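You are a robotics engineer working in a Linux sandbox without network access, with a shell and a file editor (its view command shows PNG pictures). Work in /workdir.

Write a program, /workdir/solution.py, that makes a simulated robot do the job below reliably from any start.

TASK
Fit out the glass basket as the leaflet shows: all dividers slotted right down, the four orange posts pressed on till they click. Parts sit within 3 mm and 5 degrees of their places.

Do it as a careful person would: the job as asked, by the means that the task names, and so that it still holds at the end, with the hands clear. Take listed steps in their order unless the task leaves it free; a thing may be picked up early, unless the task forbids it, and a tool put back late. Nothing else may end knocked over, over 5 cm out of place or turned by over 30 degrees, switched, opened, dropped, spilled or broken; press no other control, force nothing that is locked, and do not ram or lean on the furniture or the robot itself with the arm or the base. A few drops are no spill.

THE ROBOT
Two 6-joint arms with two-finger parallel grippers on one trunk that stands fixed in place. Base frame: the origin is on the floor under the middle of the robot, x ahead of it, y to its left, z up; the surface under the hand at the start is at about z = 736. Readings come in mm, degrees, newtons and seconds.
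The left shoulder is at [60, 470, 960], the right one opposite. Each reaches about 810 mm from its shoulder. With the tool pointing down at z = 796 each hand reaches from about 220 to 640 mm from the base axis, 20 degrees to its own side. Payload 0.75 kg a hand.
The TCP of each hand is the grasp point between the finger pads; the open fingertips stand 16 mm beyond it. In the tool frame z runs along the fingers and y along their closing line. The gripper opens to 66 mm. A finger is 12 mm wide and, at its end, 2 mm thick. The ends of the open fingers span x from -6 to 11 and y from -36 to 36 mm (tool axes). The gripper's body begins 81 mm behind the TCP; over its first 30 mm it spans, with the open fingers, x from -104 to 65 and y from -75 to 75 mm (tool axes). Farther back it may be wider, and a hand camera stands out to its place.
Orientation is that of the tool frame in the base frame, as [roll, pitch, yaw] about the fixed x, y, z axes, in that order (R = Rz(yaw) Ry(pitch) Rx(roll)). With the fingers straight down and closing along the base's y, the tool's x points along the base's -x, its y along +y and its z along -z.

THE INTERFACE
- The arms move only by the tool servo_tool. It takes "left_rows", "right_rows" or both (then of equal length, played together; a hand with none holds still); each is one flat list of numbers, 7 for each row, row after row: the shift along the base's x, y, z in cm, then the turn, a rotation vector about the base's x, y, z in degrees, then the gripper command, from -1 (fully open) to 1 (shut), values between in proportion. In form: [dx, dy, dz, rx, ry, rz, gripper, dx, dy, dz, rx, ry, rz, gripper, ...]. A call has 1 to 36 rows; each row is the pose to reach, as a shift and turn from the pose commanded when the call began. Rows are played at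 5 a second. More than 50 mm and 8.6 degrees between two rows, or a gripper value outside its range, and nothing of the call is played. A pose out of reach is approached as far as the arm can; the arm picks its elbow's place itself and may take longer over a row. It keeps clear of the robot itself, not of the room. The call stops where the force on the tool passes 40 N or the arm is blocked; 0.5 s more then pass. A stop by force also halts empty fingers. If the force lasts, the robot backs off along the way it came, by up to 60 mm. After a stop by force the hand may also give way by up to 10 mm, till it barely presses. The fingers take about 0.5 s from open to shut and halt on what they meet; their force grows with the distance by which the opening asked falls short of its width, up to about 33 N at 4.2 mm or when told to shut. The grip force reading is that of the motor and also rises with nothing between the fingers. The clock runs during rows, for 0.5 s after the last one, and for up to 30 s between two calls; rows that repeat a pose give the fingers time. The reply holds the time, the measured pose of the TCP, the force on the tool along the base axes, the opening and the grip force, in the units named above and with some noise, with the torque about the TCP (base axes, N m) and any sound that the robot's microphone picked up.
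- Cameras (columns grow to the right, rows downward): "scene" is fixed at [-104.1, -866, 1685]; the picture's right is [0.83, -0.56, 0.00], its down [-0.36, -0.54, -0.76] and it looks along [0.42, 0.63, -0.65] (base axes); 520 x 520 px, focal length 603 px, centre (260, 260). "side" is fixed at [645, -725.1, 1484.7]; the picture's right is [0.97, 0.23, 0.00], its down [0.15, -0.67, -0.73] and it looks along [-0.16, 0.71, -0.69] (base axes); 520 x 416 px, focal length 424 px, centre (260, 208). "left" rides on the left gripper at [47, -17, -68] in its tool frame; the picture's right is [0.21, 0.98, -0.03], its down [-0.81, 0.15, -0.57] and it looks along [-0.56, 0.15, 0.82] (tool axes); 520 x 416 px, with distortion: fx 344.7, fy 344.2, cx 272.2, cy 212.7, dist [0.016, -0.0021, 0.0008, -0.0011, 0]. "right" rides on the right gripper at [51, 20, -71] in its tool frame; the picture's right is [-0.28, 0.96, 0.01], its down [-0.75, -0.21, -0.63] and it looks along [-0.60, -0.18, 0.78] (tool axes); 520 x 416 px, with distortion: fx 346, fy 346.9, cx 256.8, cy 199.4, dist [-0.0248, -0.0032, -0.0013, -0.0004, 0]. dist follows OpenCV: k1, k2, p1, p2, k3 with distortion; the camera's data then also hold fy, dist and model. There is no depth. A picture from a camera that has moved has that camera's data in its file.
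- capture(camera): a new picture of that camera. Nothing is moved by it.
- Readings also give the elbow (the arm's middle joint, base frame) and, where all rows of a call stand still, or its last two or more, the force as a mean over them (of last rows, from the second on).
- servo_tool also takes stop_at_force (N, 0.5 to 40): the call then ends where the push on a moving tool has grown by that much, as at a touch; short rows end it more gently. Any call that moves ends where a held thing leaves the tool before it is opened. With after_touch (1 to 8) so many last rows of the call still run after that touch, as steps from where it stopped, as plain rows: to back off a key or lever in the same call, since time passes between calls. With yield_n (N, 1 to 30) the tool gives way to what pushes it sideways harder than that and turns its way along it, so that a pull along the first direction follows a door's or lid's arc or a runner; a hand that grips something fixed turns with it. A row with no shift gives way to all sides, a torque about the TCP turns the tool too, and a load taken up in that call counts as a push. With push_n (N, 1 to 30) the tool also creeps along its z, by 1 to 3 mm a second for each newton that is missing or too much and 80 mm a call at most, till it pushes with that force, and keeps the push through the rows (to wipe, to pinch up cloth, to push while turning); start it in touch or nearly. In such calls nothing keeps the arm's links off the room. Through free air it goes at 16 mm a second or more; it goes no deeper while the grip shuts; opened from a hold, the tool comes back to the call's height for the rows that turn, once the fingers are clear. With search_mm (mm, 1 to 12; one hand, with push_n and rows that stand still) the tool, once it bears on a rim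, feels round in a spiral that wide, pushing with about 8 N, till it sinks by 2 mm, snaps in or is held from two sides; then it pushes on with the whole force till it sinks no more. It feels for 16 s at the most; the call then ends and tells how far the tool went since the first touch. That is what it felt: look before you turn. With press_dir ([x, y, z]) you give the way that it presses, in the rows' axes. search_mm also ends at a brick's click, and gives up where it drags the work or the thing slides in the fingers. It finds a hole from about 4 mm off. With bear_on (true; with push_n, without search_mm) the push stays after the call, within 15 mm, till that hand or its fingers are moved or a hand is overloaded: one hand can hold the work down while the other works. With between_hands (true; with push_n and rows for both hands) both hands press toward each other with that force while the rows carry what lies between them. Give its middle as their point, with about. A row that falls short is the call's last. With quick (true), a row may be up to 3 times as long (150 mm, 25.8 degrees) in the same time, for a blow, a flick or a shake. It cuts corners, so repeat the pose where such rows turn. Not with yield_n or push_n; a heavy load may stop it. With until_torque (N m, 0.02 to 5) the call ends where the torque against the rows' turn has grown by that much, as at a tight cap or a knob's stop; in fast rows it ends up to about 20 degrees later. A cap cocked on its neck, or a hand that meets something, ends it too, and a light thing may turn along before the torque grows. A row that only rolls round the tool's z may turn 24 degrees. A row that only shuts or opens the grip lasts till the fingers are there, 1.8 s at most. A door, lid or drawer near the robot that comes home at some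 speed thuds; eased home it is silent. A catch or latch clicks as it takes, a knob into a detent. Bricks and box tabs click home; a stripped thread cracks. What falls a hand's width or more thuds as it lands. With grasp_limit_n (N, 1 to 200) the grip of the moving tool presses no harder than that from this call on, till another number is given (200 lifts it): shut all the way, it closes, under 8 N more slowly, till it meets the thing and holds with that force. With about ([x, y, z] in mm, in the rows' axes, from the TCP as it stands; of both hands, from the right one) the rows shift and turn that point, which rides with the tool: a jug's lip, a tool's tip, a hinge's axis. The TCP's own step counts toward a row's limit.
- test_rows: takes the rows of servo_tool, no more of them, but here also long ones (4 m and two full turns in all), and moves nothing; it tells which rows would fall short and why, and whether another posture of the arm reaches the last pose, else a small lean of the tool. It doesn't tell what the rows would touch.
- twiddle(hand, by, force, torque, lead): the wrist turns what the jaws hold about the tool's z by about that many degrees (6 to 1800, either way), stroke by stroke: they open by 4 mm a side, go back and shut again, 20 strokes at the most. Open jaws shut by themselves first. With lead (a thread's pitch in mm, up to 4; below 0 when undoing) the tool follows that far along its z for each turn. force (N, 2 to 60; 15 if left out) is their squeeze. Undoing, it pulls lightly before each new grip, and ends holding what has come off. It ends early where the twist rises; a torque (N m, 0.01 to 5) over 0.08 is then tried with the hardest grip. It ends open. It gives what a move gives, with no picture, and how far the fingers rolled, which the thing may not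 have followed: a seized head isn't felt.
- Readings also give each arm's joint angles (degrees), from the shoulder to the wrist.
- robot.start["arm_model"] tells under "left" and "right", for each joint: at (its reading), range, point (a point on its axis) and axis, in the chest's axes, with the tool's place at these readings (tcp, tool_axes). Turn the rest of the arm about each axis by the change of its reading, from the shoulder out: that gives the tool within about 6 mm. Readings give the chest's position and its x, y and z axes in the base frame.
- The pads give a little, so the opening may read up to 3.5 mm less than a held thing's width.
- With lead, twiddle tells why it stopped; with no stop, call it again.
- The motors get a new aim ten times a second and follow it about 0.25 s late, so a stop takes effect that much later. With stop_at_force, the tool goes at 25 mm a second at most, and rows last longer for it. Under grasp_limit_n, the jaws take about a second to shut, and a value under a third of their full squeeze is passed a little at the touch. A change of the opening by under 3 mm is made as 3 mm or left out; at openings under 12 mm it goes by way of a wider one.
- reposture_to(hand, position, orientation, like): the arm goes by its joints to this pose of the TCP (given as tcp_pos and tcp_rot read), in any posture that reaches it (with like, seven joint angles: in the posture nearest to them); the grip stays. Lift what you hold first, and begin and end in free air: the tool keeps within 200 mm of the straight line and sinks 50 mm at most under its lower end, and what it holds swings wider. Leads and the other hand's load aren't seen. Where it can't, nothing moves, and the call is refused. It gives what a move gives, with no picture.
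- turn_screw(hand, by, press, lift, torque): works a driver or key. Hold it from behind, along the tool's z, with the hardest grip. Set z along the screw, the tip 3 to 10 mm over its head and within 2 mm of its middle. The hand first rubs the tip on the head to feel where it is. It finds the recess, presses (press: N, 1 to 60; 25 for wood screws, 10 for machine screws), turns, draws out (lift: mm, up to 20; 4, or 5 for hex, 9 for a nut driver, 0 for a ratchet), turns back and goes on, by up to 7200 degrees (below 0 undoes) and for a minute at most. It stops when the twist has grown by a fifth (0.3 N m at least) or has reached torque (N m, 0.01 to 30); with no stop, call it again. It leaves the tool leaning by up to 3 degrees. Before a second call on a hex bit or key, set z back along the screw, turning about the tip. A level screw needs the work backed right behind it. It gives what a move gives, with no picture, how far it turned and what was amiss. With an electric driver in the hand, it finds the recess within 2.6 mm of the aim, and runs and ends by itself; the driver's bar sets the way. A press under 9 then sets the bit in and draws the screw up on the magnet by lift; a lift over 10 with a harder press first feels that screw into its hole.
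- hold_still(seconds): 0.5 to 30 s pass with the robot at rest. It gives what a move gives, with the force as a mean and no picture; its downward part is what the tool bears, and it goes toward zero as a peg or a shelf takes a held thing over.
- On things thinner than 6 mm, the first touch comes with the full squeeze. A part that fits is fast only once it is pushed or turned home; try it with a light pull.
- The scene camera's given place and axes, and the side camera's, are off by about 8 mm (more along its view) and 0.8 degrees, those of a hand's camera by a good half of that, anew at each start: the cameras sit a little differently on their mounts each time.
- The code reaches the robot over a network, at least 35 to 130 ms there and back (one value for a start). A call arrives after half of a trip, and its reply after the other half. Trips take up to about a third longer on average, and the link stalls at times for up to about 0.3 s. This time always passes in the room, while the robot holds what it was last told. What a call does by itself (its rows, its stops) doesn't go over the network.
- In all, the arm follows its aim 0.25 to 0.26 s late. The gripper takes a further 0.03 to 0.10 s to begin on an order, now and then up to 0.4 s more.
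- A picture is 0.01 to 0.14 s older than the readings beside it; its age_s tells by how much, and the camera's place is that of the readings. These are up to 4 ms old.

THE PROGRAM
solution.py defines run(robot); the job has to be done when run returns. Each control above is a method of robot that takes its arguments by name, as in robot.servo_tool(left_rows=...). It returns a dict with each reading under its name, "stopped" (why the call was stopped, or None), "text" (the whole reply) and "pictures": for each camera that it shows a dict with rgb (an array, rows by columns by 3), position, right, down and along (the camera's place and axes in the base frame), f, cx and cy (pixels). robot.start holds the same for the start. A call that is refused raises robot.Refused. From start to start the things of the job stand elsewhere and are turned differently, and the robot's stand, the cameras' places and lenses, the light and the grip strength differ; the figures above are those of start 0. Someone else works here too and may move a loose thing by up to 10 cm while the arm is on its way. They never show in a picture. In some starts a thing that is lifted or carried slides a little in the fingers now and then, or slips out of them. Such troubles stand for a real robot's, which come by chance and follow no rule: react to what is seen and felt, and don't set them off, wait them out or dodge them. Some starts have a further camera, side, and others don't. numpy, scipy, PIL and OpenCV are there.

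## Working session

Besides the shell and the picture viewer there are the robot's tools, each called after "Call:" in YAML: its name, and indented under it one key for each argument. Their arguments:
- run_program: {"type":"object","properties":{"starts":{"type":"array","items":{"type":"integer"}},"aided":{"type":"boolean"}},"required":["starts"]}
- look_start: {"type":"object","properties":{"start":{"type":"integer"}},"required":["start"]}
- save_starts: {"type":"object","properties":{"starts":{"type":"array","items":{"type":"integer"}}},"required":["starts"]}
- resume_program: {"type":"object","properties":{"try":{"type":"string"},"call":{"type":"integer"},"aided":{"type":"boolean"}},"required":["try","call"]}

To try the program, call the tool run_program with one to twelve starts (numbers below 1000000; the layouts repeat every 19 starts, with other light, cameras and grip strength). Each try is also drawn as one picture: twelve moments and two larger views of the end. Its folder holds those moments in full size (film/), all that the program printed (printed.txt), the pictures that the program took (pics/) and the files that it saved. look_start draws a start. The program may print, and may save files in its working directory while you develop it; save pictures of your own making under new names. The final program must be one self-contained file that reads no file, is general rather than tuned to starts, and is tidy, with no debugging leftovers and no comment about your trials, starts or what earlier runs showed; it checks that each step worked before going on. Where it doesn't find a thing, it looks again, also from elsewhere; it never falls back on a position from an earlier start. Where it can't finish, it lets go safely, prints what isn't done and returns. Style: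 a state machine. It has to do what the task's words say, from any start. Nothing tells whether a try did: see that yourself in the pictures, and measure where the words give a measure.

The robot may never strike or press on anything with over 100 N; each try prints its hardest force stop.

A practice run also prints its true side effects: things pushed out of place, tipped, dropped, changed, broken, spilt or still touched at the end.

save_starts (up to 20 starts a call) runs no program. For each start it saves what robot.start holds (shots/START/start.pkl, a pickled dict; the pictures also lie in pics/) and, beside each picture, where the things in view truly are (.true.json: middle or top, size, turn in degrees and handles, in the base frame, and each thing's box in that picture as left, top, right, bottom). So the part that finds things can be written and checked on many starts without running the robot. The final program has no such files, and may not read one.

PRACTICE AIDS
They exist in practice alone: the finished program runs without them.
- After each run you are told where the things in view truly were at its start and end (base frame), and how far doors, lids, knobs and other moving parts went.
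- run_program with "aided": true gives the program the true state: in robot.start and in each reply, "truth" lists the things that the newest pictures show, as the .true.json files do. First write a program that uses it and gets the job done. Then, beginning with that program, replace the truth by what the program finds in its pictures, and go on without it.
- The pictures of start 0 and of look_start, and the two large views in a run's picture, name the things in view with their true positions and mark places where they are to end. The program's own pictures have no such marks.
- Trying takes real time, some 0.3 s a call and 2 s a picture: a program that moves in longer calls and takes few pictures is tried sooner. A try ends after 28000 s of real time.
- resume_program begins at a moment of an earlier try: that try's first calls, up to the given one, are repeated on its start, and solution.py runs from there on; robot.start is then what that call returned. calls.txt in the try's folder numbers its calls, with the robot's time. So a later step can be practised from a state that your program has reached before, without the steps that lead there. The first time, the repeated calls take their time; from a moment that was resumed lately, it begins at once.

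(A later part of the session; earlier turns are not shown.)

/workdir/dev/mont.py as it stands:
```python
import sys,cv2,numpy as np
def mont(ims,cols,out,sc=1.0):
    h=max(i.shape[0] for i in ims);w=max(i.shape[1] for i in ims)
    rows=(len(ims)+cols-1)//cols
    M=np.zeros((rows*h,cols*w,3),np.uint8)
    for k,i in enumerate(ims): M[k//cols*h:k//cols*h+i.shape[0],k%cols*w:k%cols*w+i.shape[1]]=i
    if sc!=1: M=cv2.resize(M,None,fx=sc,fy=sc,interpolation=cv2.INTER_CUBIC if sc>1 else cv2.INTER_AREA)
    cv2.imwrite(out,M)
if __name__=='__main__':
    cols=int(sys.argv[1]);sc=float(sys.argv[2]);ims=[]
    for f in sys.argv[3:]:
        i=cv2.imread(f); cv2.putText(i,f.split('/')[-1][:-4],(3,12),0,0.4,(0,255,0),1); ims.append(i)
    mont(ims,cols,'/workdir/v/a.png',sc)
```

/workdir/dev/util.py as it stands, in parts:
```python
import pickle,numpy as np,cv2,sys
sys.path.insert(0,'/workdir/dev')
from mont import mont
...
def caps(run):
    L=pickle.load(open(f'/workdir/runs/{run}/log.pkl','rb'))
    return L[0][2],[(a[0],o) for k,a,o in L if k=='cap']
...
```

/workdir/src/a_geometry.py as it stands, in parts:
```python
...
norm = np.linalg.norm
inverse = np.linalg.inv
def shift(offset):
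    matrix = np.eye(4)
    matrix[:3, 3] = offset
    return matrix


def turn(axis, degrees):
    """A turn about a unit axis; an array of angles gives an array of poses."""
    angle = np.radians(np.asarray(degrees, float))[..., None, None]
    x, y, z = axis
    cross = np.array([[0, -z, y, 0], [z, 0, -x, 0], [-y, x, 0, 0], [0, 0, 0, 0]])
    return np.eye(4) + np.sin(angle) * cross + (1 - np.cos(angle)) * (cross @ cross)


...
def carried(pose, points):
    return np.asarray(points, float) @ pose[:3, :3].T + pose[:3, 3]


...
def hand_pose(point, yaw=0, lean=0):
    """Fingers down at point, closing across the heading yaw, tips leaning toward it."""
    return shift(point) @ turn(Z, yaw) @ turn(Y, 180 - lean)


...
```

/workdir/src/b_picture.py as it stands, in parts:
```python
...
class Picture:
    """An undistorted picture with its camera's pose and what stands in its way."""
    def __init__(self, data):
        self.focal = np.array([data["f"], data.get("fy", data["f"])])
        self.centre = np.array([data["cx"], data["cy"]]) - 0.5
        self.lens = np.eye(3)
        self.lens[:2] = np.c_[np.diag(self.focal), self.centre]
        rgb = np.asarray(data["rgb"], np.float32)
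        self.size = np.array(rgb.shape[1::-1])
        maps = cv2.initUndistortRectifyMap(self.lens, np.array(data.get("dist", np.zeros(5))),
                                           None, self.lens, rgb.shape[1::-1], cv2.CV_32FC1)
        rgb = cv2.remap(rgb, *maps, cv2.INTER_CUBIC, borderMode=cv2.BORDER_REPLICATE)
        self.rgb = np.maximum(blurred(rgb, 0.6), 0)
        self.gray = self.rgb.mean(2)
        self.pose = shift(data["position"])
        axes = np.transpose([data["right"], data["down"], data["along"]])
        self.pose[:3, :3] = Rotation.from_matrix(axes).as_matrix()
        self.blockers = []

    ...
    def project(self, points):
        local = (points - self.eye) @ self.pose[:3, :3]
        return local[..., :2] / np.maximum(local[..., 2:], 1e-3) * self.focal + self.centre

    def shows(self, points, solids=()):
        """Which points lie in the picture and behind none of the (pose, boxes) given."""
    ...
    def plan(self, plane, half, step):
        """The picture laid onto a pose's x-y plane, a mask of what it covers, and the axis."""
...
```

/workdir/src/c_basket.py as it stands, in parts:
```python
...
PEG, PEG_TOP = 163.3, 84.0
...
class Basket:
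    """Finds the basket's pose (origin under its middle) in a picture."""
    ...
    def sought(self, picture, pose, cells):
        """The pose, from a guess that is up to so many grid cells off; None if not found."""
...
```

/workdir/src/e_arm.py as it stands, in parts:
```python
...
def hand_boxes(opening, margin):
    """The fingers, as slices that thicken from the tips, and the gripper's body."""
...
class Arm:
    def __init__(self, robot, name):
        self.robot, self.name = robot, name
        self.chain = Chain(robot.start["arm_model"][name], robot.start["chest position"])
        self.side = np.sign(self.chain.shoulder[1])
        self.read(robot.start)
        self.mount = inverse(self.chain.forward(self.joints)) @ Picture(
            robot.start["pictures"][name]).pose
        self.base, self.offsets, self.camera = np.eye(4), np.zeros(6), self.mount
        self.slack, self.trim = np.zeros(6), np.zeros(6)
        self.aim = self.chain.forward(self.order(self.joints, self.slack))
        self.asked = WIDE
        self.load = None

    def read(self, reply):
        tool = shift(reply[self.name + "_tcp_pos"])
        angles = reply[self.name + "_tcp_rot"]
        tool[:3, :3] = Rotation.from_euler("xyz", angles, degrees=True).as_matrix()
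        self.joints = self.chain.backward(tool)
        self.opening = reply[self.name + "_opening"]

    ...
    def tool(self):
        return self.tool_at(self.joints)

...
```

View /workdir/start0/pics/000_scene.png

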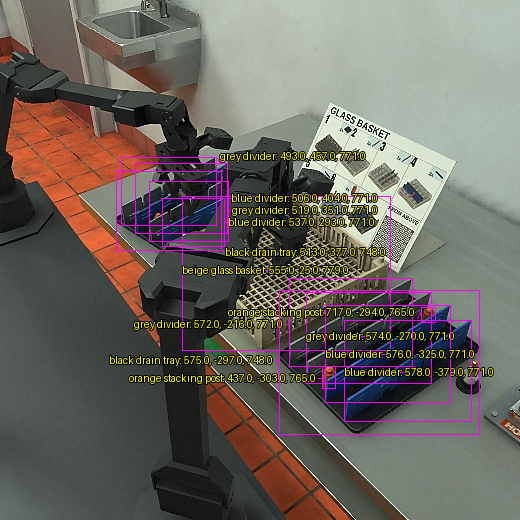

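```bash
cd /workdir && cat runs/007_start0/notes.txt; cat runs/007_start9/notes.txt | cut -c1-230
```

```text
[3] first [546.43  22.14 738.  ] [538.63  14.5  744.08]
[4] first [561.96 -38.01 738.  ] [561.9  -23.58 730.27]
[6] left strain 0.53 [-11.56  43.51  44.35 -29.06  92.41  32.53] err [ 0.12 -0.23 -0.12  0.55  1.7  -1.75] seen [-0.9  -0.52  0.25  7.46 -0.04  3.06]
[8] left strain 0 [-28.41  24.8   90.58 -16.44  34.51  73.3 ] err [-0.3  -0.06  0.5   1.21 -0.51  0.43] seen [-0.01 -0.26  0.21 -2.45 -0.51  1.42]
[10] left strain 0.80 [-30.06  47.46  34.75 -19.66  95.32 -34.65] err [ 0.05  0.26 -0.71  0.05 -0.09 -0.57] seen [ 0.   -0.03  0.02  0.61  0.86 -0.95]
[12] left strain 0.67 [-36.99  54.85  39.26  -3.48  84.    -1.57] err [ 0.27  0.07  0.36 -0.3  -1.11 -0.16] seen [ 0.02 -0.01 -0.01  0.02  0.15  0.11]
[14] left strain 0.69 [-45.86  43.83  40.9   11.33  84.93  45.78] err [ 0.11 -0.21 -0.18 -0.73  2.29 -0.88] seen [ 0.04 -0.11  0.01 -0.1   0.5  -0.19]
[16] left strain 0 [-50.62  23.39  93.1   11.32  36.53 -82.45] err [-0.36  0.18  0.39  2.05 -1.87  1.6 ] seen [ 0.03  0.06  0.04 -0.17  0.32 -0.2 ]
[18] left strain 0.17 [-62.75  35.46  54.31  19.29  86.02 -28.33] err [ 0.02 -0.04  0.09 -0.73 -0.44 -1.61] seen [-0.01 -0.   -0.01 -0.11  0.26 -0.2 ]
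[20] left strain 0 [-33.64  12.73  93.12  -9.34  50.12  13.73] err [ 0.07 -0.48 -0.09  1.    0.28  2.09] seen [-0.02  0.03 -0.02 -0.21  0.27 -0.26]
[23] right strain 0.66 [ 18.75  46.39  39.66  22.71  92.73 -23.85] err [-0.24 -0.21  0.34 -0.78  1.47  1.05] seen [-0.03  0.05  0.16 -0.41  1.41 -1.29]
[25] right strain 0 [ 36.59  30.23  81.71   1.47  39.88 -59.14] err [-0.02 -0.16 -0.32  1.91 -2.46 -1.65] seen [-0.05  0.12  0.08 -3.91  2.06  1.02]
[27] right strain 0.72 [34.38 45.56 37.3  13.77 92.91 33.63] err [ 0.11  0.11  0.66 -1.1   0.3   1.41] seen [-0.03 -0.05  0.03 -0.97  0.22  0.07]
[29] right strain 0.64 [42.02 53.26 40.06 -3.44 81.71  0.65] err [-0.17  0.16 -0.45 -0.93  0.03  1.54] seen [-0.01 -0.02  0.1  -0.04  0.07  0.1 ]
[31] right strain 0.82 [ 50.89  46.71  34.7  -18.74  87.77 -43.17] err [-0.17  0.06  0.23  0.46 -0.96 -2.19] seen [-0.05 -0.02  0.1   0.5   0.85  0.3 ]
[33] right strain 0 [ 57.16  32.2   79.71 -20.4   46.22  88.61] err [-0.12  0.27  0.32  1.61  1.84 -0.11] seen [ 0.08 -0.03 -0.12  0.16 -0.24  0.19]
[35] right strain 0.69 [ 65.64  43.75  39.25 -26.15  93.75  23.31] err [ 0.18 -0.14 -0.4  -0.81 -0.28  0.67] seen [ 0.03 -0.01  0.01  0.31  0.49  0.41]
[37] right strain 0 [42.38 20.48 82.73 -2.29 56.41 -2.51] err [-0.48  0.09  0.23 -0.14  0.49 -0.67] seen [ 0.    0.   -0.07 -0.1   0.17 -0.31]
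[38] cal [561.99  36.34 737.95] 1.48 354.05 [0.24 0.53 0.4  0.19 0.23 0.28 0.39 0.35 0.25 0.4  0.4  0.42 0.28 0.47 0.61 0.63 0.32 0.68]
[38] [-0.23 -0.62 -0.32  3.7   0.11  0.29] [ 0.4  -0.14 -0.01  8.77 -1.61 -6.56] [ 0.43  0.6  -0.06 -0.74  0.37 -1.21]
[38] [-0.1   0.11 -0.26  3.3  -3.26 -1.01] [-0.14  0.1  -0.04  4.77  4.93  1.27] [ 0.18  0.04 -0.03  0.74 -0.37  1.21]
[53] at [-0.03 -0.03 -0.46 -0.83 -0.14  0.54]
[54] at [-0.13 -0.05 -0.19 -0.64  0.06  0.34]
[56] shut 3.10 [-0.02 -0.27  0.73  0.21  1.93  0.5 ]
[60] strain 0
[63] settle [-0.25 -0.01  0.04 -0.48 -0.53 -0.33]
[64] settle [-0.16  0.09  0.07 -0.47 -0.61 -0.73]
[65] settle [ 0.26 -0.09 -0.01  0.86  0.42  1.26]
[66] settle [-0.04 -0.11  0.11  0.64 -0.6   1.02]
[67] settle [-0.05 -0.01  0.11  0.34 -0.49  0.71]
[68] settle [ 0.05  0.12 -0.29 -0.47 -0.02 -1.62]
[101] at [-0.06 -0.26 -0.12  0.14  0.38  1.64]
[101] at [-0.06 -0.26 -0.12  0.14  0.38  1.64]
[103] shut 3.10 [ 0.13 -0.38  0.31 -0.48  3.07  0.93]
[107] strain 0.62
[110] settle [ 0.05  0.03  0.04 -0.69  1.56  0.7 ]
[111] settle [-0.15  0.18  0.38 -0.25 -0.32  0.03]
[112] settle [-0.25  0.1   0.04 -0.02 -1.02 -2.2 ]
[113] settle [-0.05  0.01  0.04  1.06  0.26 -0.44]
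[114] settle [-0.26  0.5   0.06 -0.95 -0.6  -0.3 ]
[115] settle [-0.15  0.01  0.13  0.25 -0.13 -0.57]
[133] real 157.81 cpu 10.02
[3] first [499.6  115.56 738.  ] None
[4] first [465.45 105.75 738.  ] [444.96 164.13 706.08]
[6] left strain 0 [  1.63  18.81  89.83 -25.43  79.58  54.8 ] err [ 0.5   0.15 -0.45  1.08 -0.12 -2.05] seen None
[8] left strain 0.47 [-17.84  -0.88 131.3  -33.1   23.34 103.74] err [-0.   -0.47  0.15  0.62  0.59 -0.16] seen None
[10] left strain 0 [-26.49  23.01  80.45 -14.41  81.27 -27.08] err [-0.05  0.6   0.01 -0.85  1.75 -0.44] seen None
[12] left strain 0 [-34.92  30.33  89.41   0.01  63.26  -1.17] err [ 0.11  0.03 -0.07  0.84  0.59 -0.17] seen None
[14] left strain 0 [-47.47  14.49  91.82  15.98  67.43  39.54] err [-0.19 -0.13  0.07  0.72  0.51  1.32] seen None
[16] left strain 0.37 [-56.51  -0.99 130.95  27.42  25.59 -99.95] err [-0.06  0.04  0.09 -0.25 -0.62 -0.97] seen None
[18] left strain 0 [-73.54   6.85 100.54  23.85  74.1  -44.83] err [ 0.28  0.22  0.06 -0.87  2.03 -1.38] seen None
[20] left strain 0.66 [-26.6  -17.17 129.01 -10.27  45.49  24.37] err [ 0.25 -0.08 -0.18  0.61 -0.4   0.37] seen None
[23] right strain 0 [ 38.19  35.    64.36  25.14  69.51 -14.58] err [-0.07 -0.21  0.04  1.34  0.51 -1.48] seen [ -0.44   0.39   0.01 -13.52   1.12   3.15]
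[25] right strain 0 [ 62.14  27.74  88.95 -18.26  33.58 -18.07] err [-0.01 -0.29 -0.24  0.99  0.73  0.06] seen [-0.46 -0.05 -0.09  2.03 -1.85 -1.22]
[27] right strain 0.64 [51.27 44.75 40.47 16.91 85.76 34.62] err [ 0.03  0.19  0.73 -0.41  0.43 -0.32] seen [-0.02 -0.02 -0.02 -0.06 -0.66 -0.43]
[29] right strain 0.80 [59.76 57.98 34.6  -0.97 81.42  6.53] err [-0.17 -0.08  0.02  0.44  0.45  0.36] seen [ 0.    0.01  0.14 -0.28 -0.07 -0.42]
[31] right strain 0.58 [ 67.6   43.43  43.34 -17.37  79.58 -35.4 ] err [ 0.33 -0.38 -0.14 -0.64  0.55  0.34] seen [-0.01 -0.02 -0.05 -0.14 -0.46  0.09]
[33] right strain 0 [ 78.41  43.12  62.47 -24.68  55.28 111.15] err [-0.04  0.57  0.08  1.31 -0.95  3.47] seen [-0.02 -0.05 -0.04 -0.52 -0.42 -0.19]
[35] right strain 0.81 [ 80.89  48.81  34.8  -22.83  91.07  25.79] err [-0.41 -0.14 -0.3   0.29 -0.03 -3.69] seen [-0.03  0.03 -0.02  0.   -0.09 -0.09]
[37] right strain 0 [ 69.82  22.19  83.05 -12.98  52.55  32.02] err [-0.07 -0.04 -0.17  0.01  1.02  0.82] seen [-0.04  0.   -0.08 -0.15 -0.92 -0.44]
[38] cal [416.98 139.54 735.69] 7.53 331.74 [0.37 0.6  0.27 0.25 0.85 0.34 0.24 0.23 0.69]
[38] [ 0.  0. -0.  0. -0. -0.] [0. 0. 0. 0. 0. 0.] [0. 0. 0. 0. 0. 0.]
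[38] [-0.   -0.27 -0.37  0.04  1.09 -1.41] [  0.07  -0.06  -0.03   6.49   3.09 -18.82] [-0.07  0.39 -0.   -0.   -0.    0.  ]
[52] at [ 0.19  0.    0.05  0.19 -1.07 -0.3 ]
[55] at [-0.29  0.09  0.12 -0.11  0.03 -0.5 ]
[57] shut 2.70 [-0.39  0.19  0.2  -0.51 -0.27 -0.5 ]
[61] strain 0
[64] settle [-0.02  0.03  0.06  0.65 -0.05 -0.24]
[65] settle [ 0.19 -0.04 -0.19 -0.65 -0.45 -1.04]
[66] settle [ 0.08  0.05 -0.32 -0.85 -0.35 -1.24]
[67] settle [-0.02  0.03 -0.14 -0.25  0.05  0.16]
[68] settle [-0.02  0.03  0.06  0.65  0.55 -0.04]
[69] settle [-0.11  0.02  0.33  0.65  0.55 -0.04]
[99] at [ 0.02  0.24 -0.07 -0.06 -0.15 -0.03]
[99] at [ 0.02  0.24 -0.07 -0.06 -0.15 -0.03]
[101] shut 2.70 [-0.1  -0.06 -0.1   0.26 -0.06 -0.03]
[105] strain 0.62
[108] settle [-0.03 -0.09 -0.12 -0.24  0.49 -0.  ]
[109] settle [-0.24 -0.02 -0.1  -0.75 -0.5  -1.89]
[110] settle [ 0.08 -0.18  0.05  0.45  0.59  0.09]
[111] settle [0.24 0.23 0.06 0.34 0.3  0.6 ]
[112] settle [-0.14 -0.01  0.11  0.05 -0.21  0.3 ]
[113] settle [-0.14 -0.01  0.11 -0.15 -0.2  -1.4 ]
[130] real 165.03 cpu 7.90
```

View /workdir/runs/007_start0/film.png

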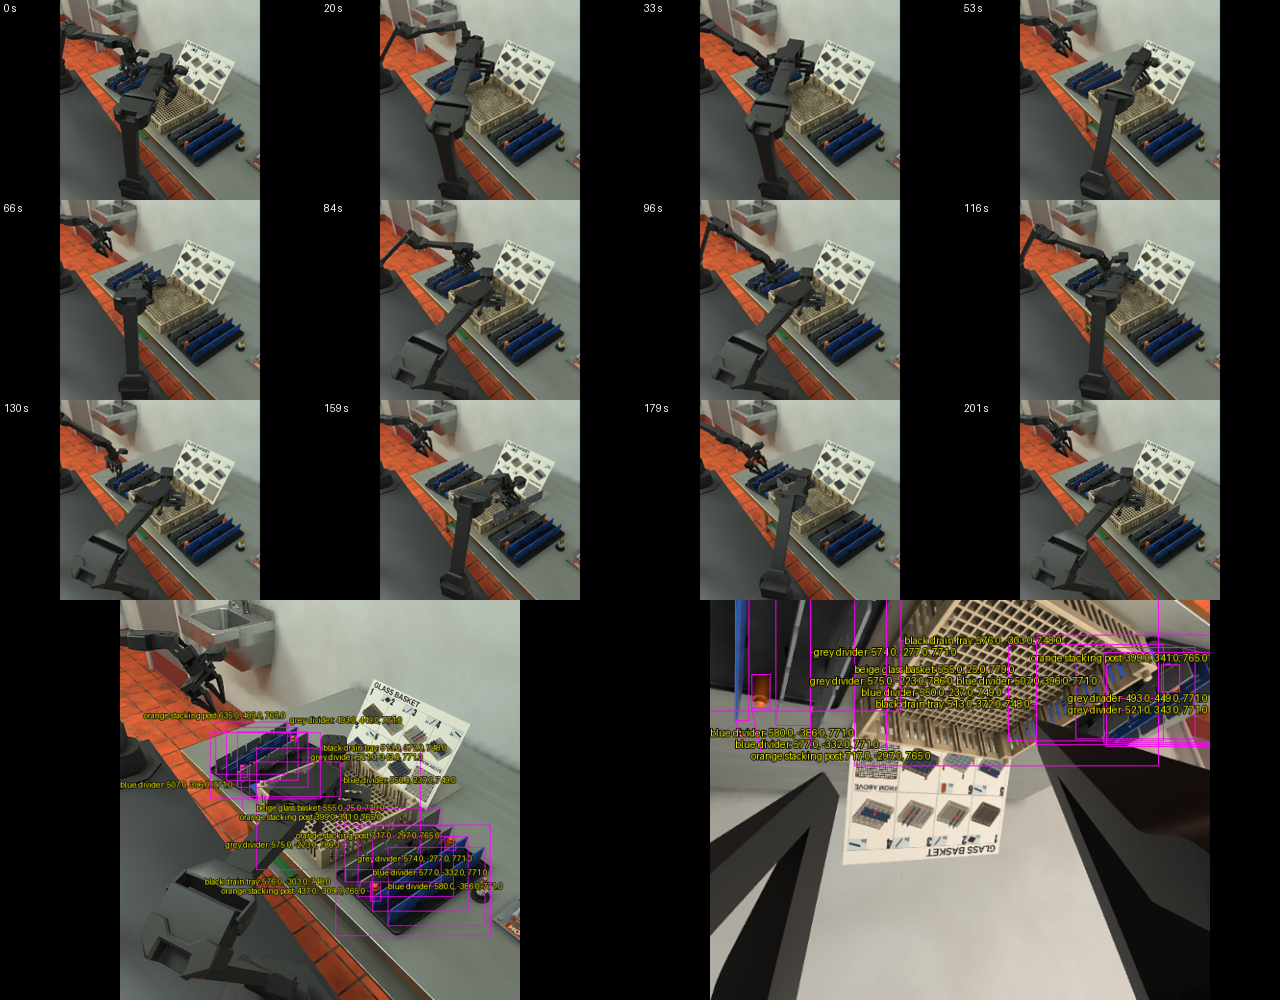

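```bash
cd /workdir && cat > dev/u.py <<'EOF'
import pickle,numpy as np,cv2,sys,glob,json,time
sys.path.insert(0,'/workdir/dev')
from mont import mont
np.set_printoptions(precision=2,suppress=True,linewidth=200)
for _f in sorted(glob.glob('/workdir/src/*.py')): exec(compile(open(_f).read(),_f,'exec'))
def load(run):
    return pickle.load(open(f'/workdir/runs/{run}/log.pkl','rb'))
def raw(entry):
    c,p=list(entry[2]['pictures'].items())[0]
    return c,dict(p,rgb=cv2.imdecode(p['rgb'],1))
def shots(run):
    st,L,K=load(run);out=[]
    for n,tag,kw in K:
        if 'tool' in kw and L[n-1][0]=='capture':
            c,p=raw(L[n-1]);P=Picture(p);P.pose=kw['pose'];P.tool=kw['tool'];P.opening=kw['opening'];P.tag=tag;P.name=c;P.n=n;P.truth=L[n-1][2].get('truth')
            P.blockers=kw.get('blockers',[(P.tool,hand_boxes(P.opening,1.5))]);P.kw=kw;out.append(P)
    return out,{t:kw for n,t,kw in K}
def canvas(P,sc=1,gamma=0.7):
    im=(np.clip(P.rgb[...,::-1]/255,0,1)**gamma*255).astype(np.uint8)
    return cv2.resize(im,None,fx=sc,fy=sc,interpolation=cv2.INTER_CUBIC) if sc!=1 else im.copy()
def dots(im,P,pts,sc=1,col=(0,255,0),r=0):
    for u,v in np.reshape(P.project(np.array(pts,float)),(-1,2)):
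        if abs(u)<3000 and abs(v)<3000:
            cv2.circle(im,(int(round((u+.5)*sc-.5)),int(round((v+.5)*sc-.5))),r,col,-1)
    return im
def label(im,t): cv2.putText(im,str(t),(3,14),0,0.5,(0,255,0),1);return im
def show(ims,cols=3,sc=1.0,out='/workdir/v/a.png'): mont(ims,cols,out,sc)
EOF
cat > t7.py <<'EOF'
exec(open('dev/u.py').read())
S,K=shots('007_start9')
ims=[]
for P in S:
    if P.name!='right': continue
    im=canvas(P)
    dots(im,P,carried(P.tool,[[x,s*P.opening/2,z] for x in(-6,6) for s in(1,-1) for z in(16,0)]),col=(0,0,255),r=1)
    ims.append(label(im,f'{P.n} {P.tag}'))
print(len(ims));show(ims[:9]);show(ims[9:],out='v/b.png')
EOF
python3 t7.py
```

```text
15
```

View /workdir/v/a.png

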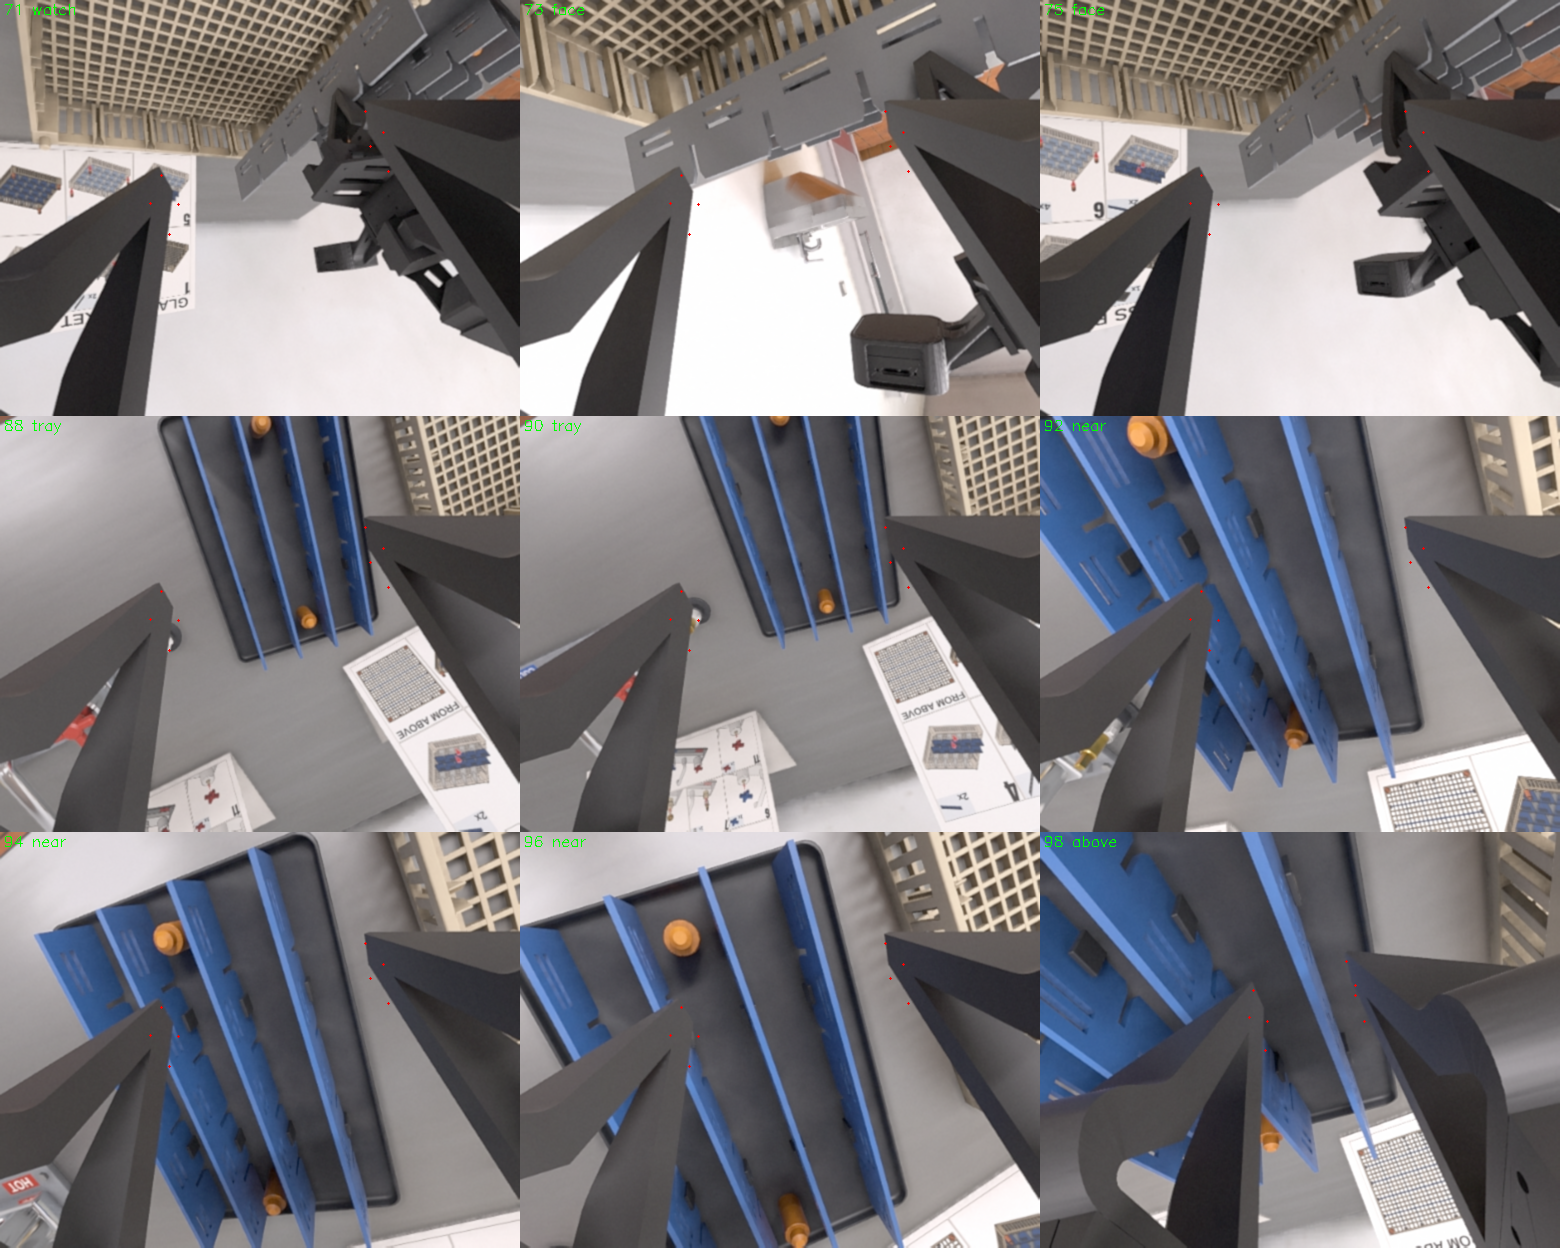

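View /workdir/v/b.png

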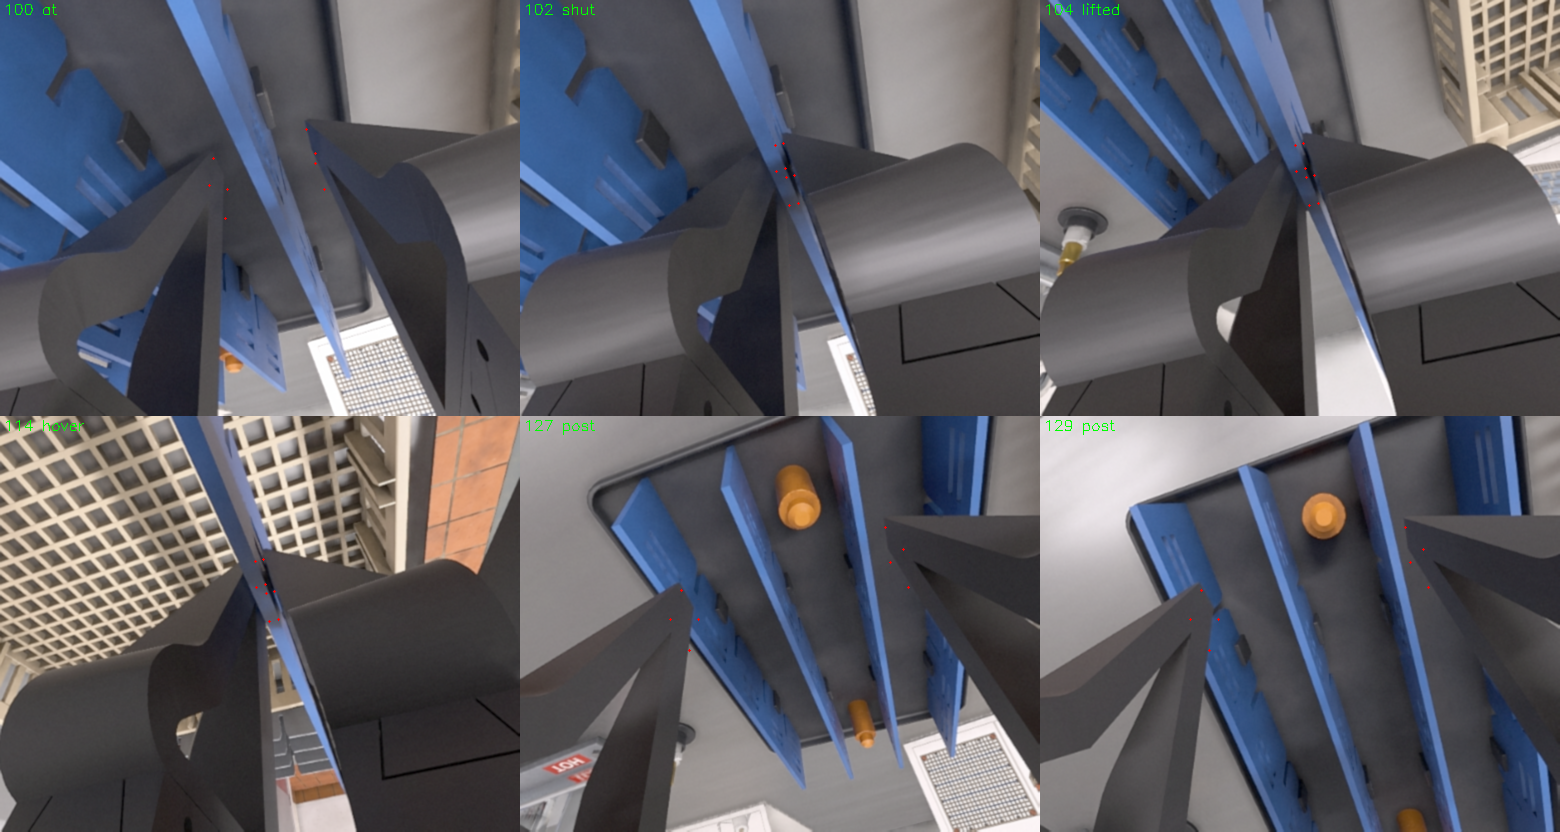

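```bash
cd /workdir && cat > t7.py <<'EOF'
exec(open('dev/u.py').read())
S,K=shots('007_start0')
ims=[label(canvas(P),f'{P.n} {P.name} {P.tag}') for P in S if P.tag in('tray','face','watch','hover')]
print(len(ims));show(ims,4,0.8)
EOF
python3 t7.py
```

```text
12
```

View /workdir/v/a.png

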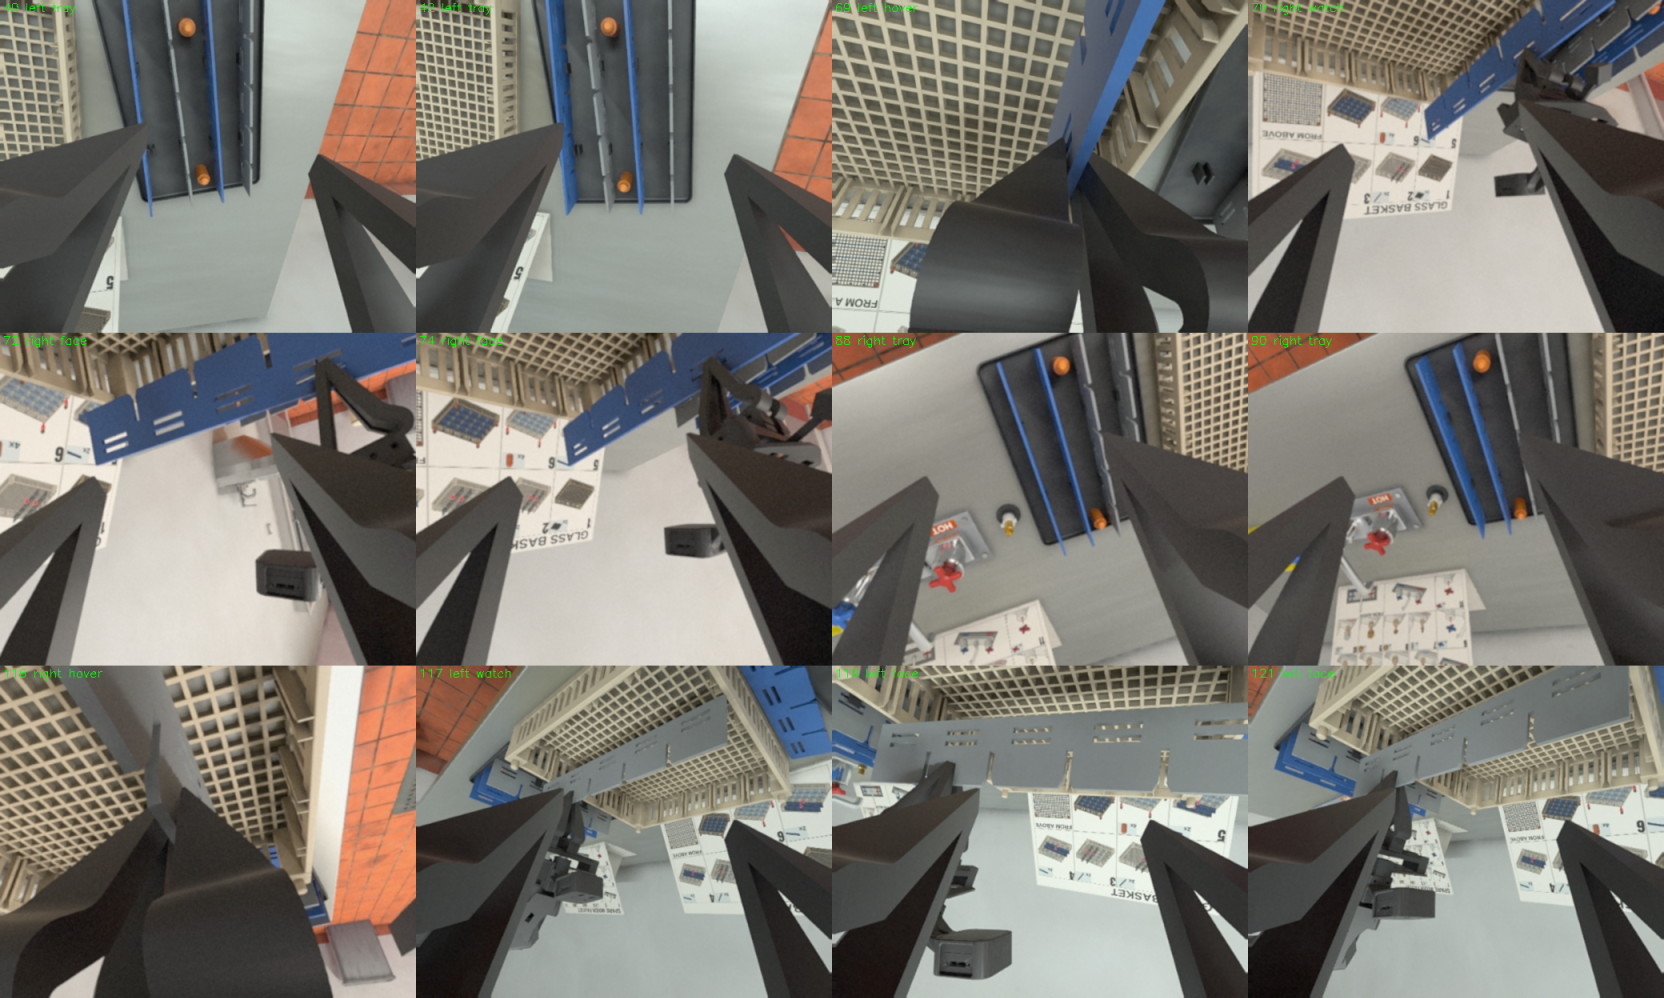

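```bash
cd /workdir && cat > t7.py <<'EOF'
exec(open('dev/u.py').read())
S,K=shots('007_start0');k=K['basket']['scale'];B=K['basket']['pose']
by={P.n:P for P in S}
ims=[]
for hov,face in((69,72),(116,119),(116,121)):
    D=by[hov].tool@inverse(hand_pose([-65,0,-6],0,15))
    plane=D@turn(X,-90)
    im,seen,ax=by[face].plan(plane,200,0.25)
    im=(np.clip(im[...,::-1]/255,0,1)**.7*255).astype(np.uint8)[740:1120].copy()
    for x in range(-200,201,10): cv2.line(im,(800+4*x,0),(800+4*x,12 if x%50==0 else 5),(0,0,255))
    for z in range(-10,80,10): cv2.line(im,(0,60+4*z),(12,60+4*z),(0,0,255))
    ims.append(im)
show(ims,1)
EOF
python3 t7.py; python3 -c "
import json
t=json.load(open('/workdir/shots/0/pics/000_scene.true.json'))['things']
for x in t[:3]+t[9:10]: print(x)"
```

```text
{'name': 'beige glass basket', 'centre': [555.0, 25.0, 779.0], 'size': [354.0, 354.0, 86.0], 'yaw': -89.0, 'tilt': 0, 'foot_top_z': [736.0, 822.0], 'box': [182, 196, 390, 350]}
{'name': 'grey divider', 'centre': [493.0, 457.0, 771.0], 'size': [338.0, 4.0, 61.0], 'yaw': -166.0, 'tilt': 0, 'foot_top_z': [740.0, 801.0], 'box': [121, 157, 216, 225]}
{'name': 'blue divider', 'centre': [578.0, -379.0, 771.0], 'size': [338.0, 4.0, 61.0], 'yaw': 2.0, 'tilt': 0, 'foot_top_z': [740.0, 801.0], 'box': [344, 320, 471, 421]}
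{'name': 'orange stacking post', 'centre': [398.0, 347.0, 765.0], 'size': [22.0, 22.0, 49.0], 'yaw': 58.0, 'tilt': 0, 'foot_top_z': [740.0, 789.0]}
```

View /workdir/v/a.png

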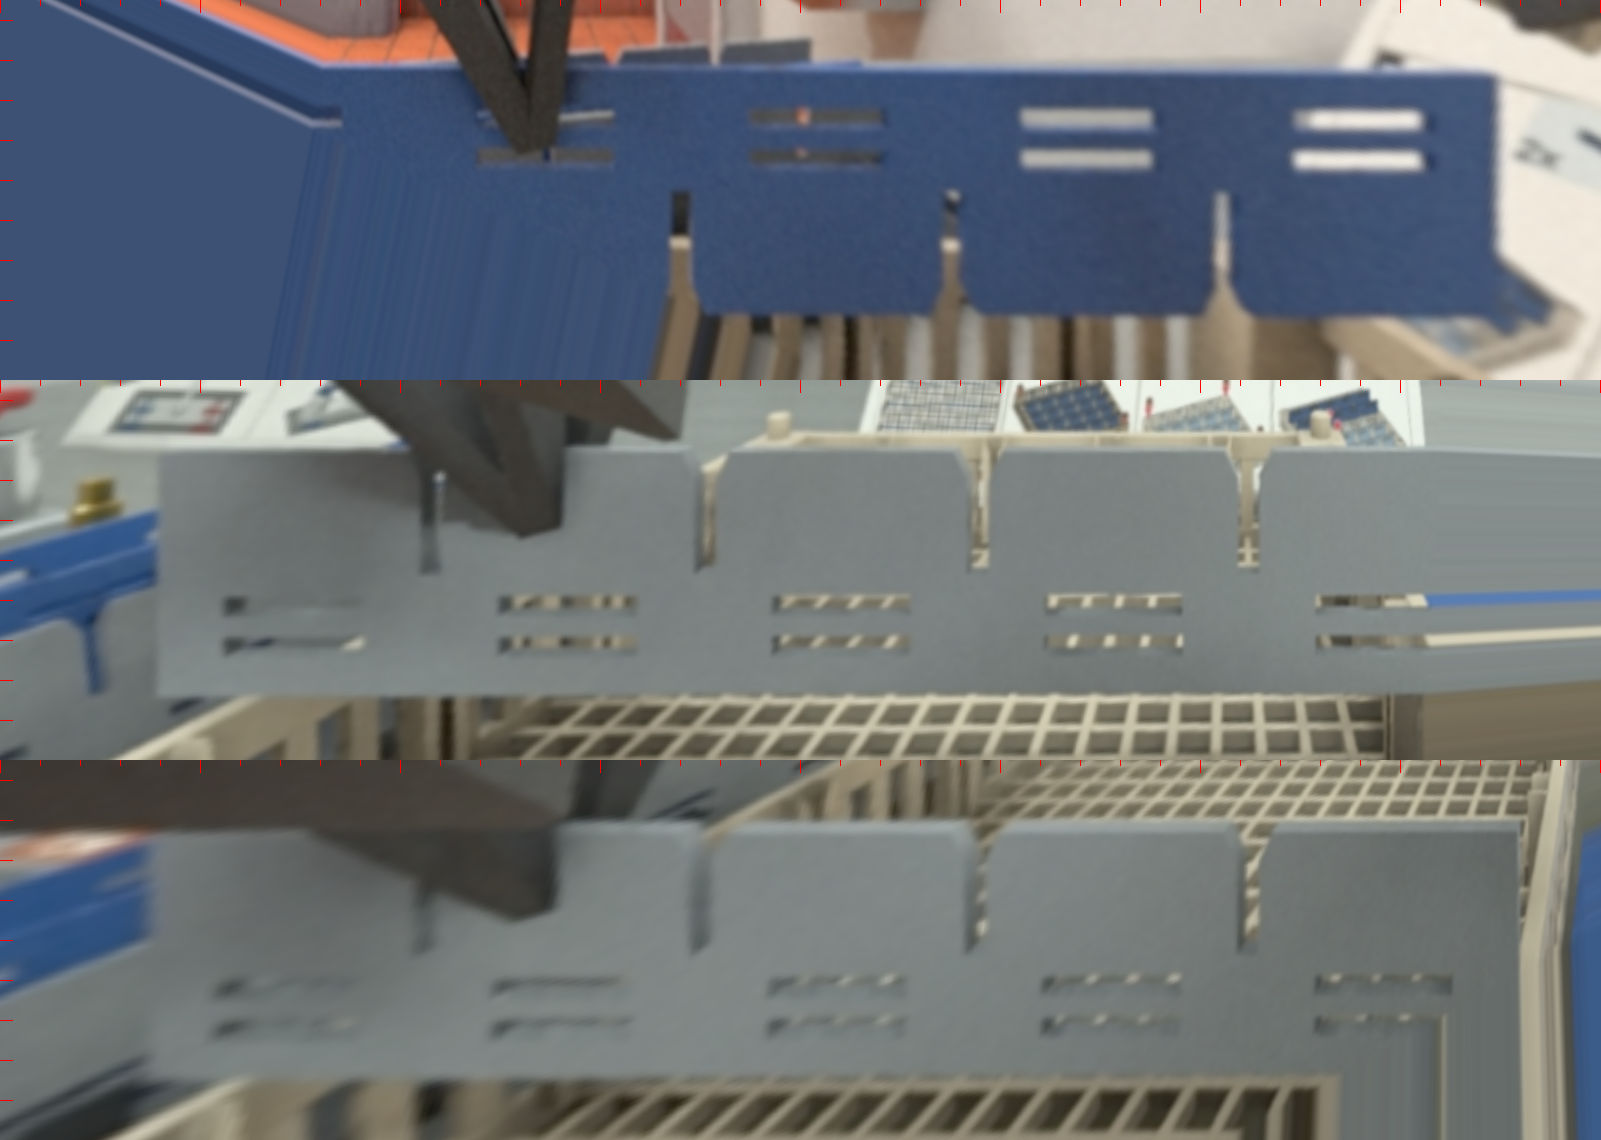

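```bash
cd /workdir && cat > t7.py <<'EOF'
exec(open('dev/u.py').read())
S,K=shots('007_start0');k=K['basket']['scale'];B=K['basket']['pose'];bk=Basket(k)
st,L,_=load('007_start0')
ims=[]
def crop(P,c,sc,w=320):
    u,v=P.project(c)
    M=np.array([[sc,0,w/2-u*sc],[0,sc,w/2-v*sc]])
    im=cv2.warpAffine(canvas(P,1,1.2),M,(w,w),flags=cv2.INTER_CUBIC)
    def d(pts,col):
        for p in P.project(pts): cv2.circle(im,tuple(np.int32(np.round(M@[*p,1]))),1,col,-1)
    return im,d
ring=lambda r,z:np.array([[r*np.cos(a),r*np.sin(a),z] for a in np.arange(12)*np.pi/6])
out=[]
for n,e in enumerate(L[:38]+L[68:75]+L[116:122]):
    if e[0]!='capture': continue
    c,p=raw(e);P=Picture(p);P.blockers=[]
    q=bk.sought(P,B,2)
    if q is None: continue
    for j in range(4):
        C=q@turn(Z,90*j)@shift([PEG*k,PEG*k,0]);c=carried(C,[0,0,75])
        if P.shows(c[None])[0]: out.append((norm(c-P.eye),P,C,c))
out.sort(key=lambda o:o[0])
for dist,P,C,c in out[:15]:
    im,d=crop(P,c,6*dist/345);d(carried(C,ring(6.5,69)),(0,0,255));d(carried(C,ring(4.5,86)),(255,0,0));ims.append(label(im,int(dist)))
show(ims,5)
EOF
python3 t7.py
```

```text
(no output)
```

View /workdir/v/a.png

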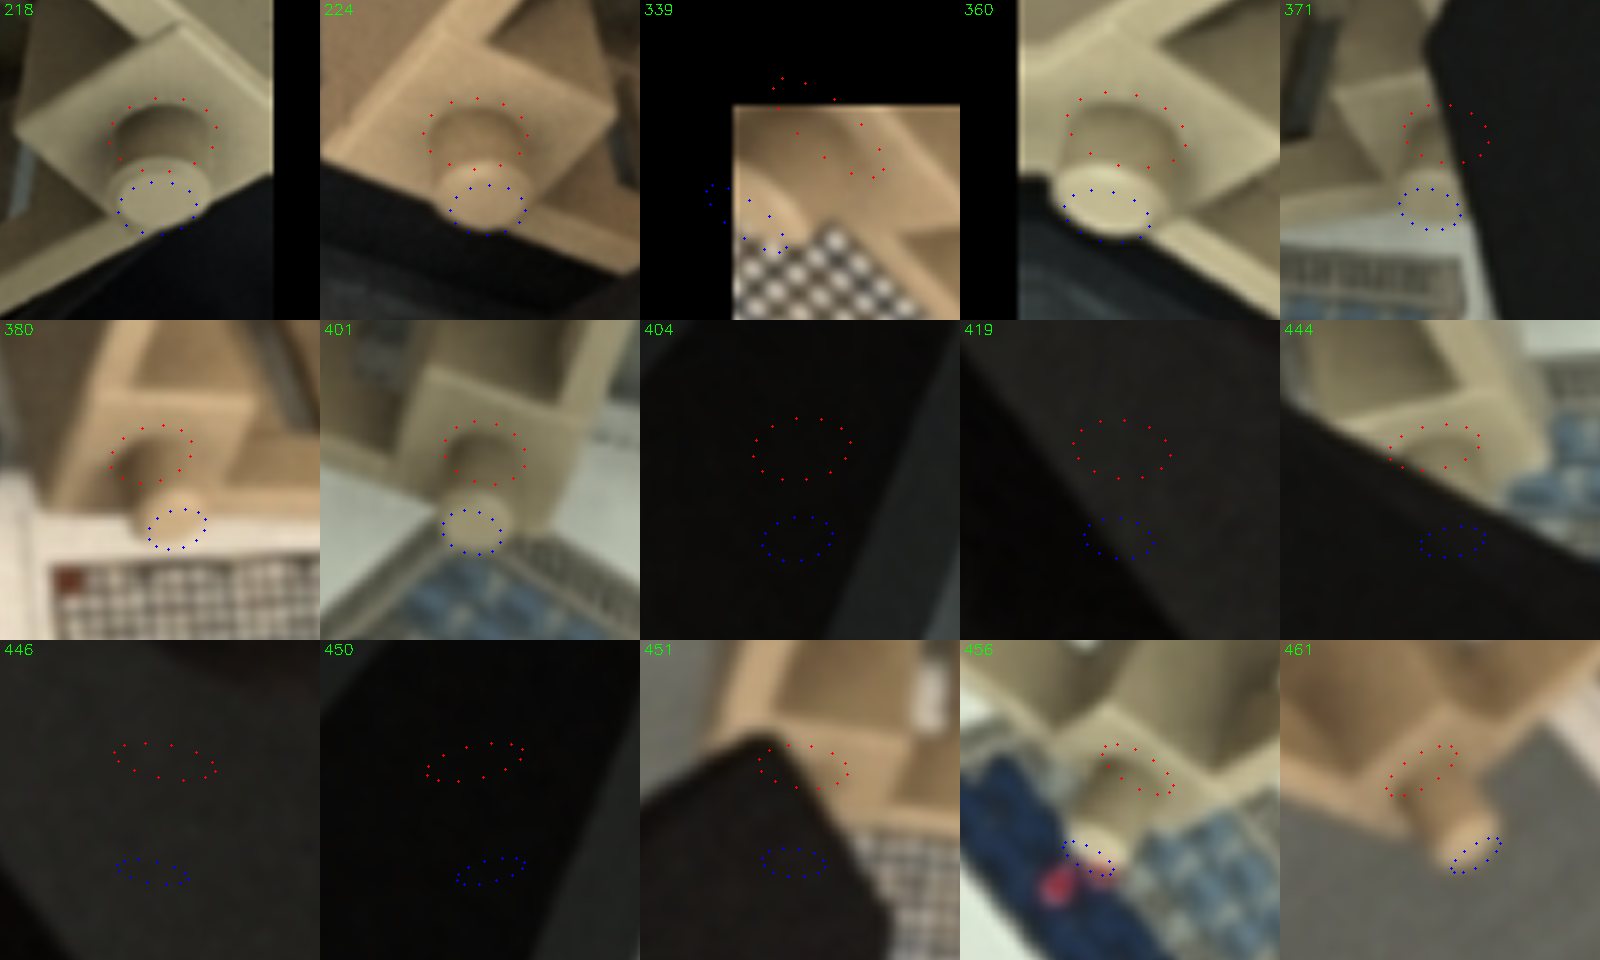

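```bash
cd /workdir && cat >> dev/u.py <<'EOF'
def crop(P,c,sc,w=320,gamma=1.0):
    u,v=P.project(np.array(c,float))
    M=np.array([[sc,0,w/2-u*sc],[0,sc,w/2-v*sc]])
    im=cv2.warpAffine(canvas(P,1,gamma),M,(w,w),flags=cv2.INTER_CUBIC)
    def d(pts,col=(0,255,0),r=1):
        for p in P.project(pts): cv2.circle(im,tuple(int(a) for a in np.clip(np.round(M@[*p,1]),-999,9999)),r,col,-1)
    return im,d
ring=lambda r,z,n=12:np.array([[r*np.cos(a),r*np.sin(a),z] for a in np.arange(n)*2*np.pi/n])
EOF
cat > t7.py <<'EOF'
exec(open('dev/u.py').read())
ims=[]
for run,name in(('007_start9','right'),('007_start0','left'),('007_start0','right')):
    S,K=shots(run);k=K['basket']['scale'];B=K['basket']['pose']
    V=[P for P in S if P.name==name and P.tag in('post','near')]
    t=min([t for t in V[-1].truth if 'post' in t['name']],key=lambda t:t['centre'][0]);c=np.array([*t['centre'][:2],B[2,3]+4.3*k])
    # fit silhouette
    def mask(P): 
        r,g,b=np.moveaxis(P.rgb,2,0);return np.clip(((r-b)/(r+b+20)-0.1)/0.3,0,1)
    def sil(P,c,H=36,R=11):
        m=np.zeros((416*4,520*4),np.uint8)
        for pts in(np.r_[ring(R,0,24),ring(R,H,24)],np.r_[ring(6,H,24),ring(6,47,24),ring(4.3,49,24)]):
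            cv2.fillConvexPoly(m,cv2.convexHull(np.int32(np.round((P.project(c+pts*k)+.5)*4-.5))),255)
        return cv2.resize(m,(520,416),interpolation=cv2.INTER_AREA)/255
    M=[mask(P) for P in V]
    from scipy.optimize import minimize
    r=minimize(lambda x:sum(((sil(P,c+[*x,0])-m)**2).sum() for P,m in zip(V[-2:],M[-2:])),[3,5],method='Nelder-Mead',options=dict(initial_simplex=[[0,0],[8,0],[0,8]],xatol=.1,fatol=2));c=c+[*r.x,0];print(r.x)
    for P in V:
        im,d=crop(P,c+25*Z,5*norm(P.eye-c)/P.focal[0]);d(c+k*ring(11,0),(0,255,0));d(c+k*ring(11,36),(255,0,0));d(c+k*ring(6,36),(255,255,0));d(c+k*ring(4.3,49),(0,0,0));ims.append(im)
show(ims,5)
EOF
python3 t7.py
```

```text
[0. 0.]
[1.65 8.78]
[11.52  9.75]
```

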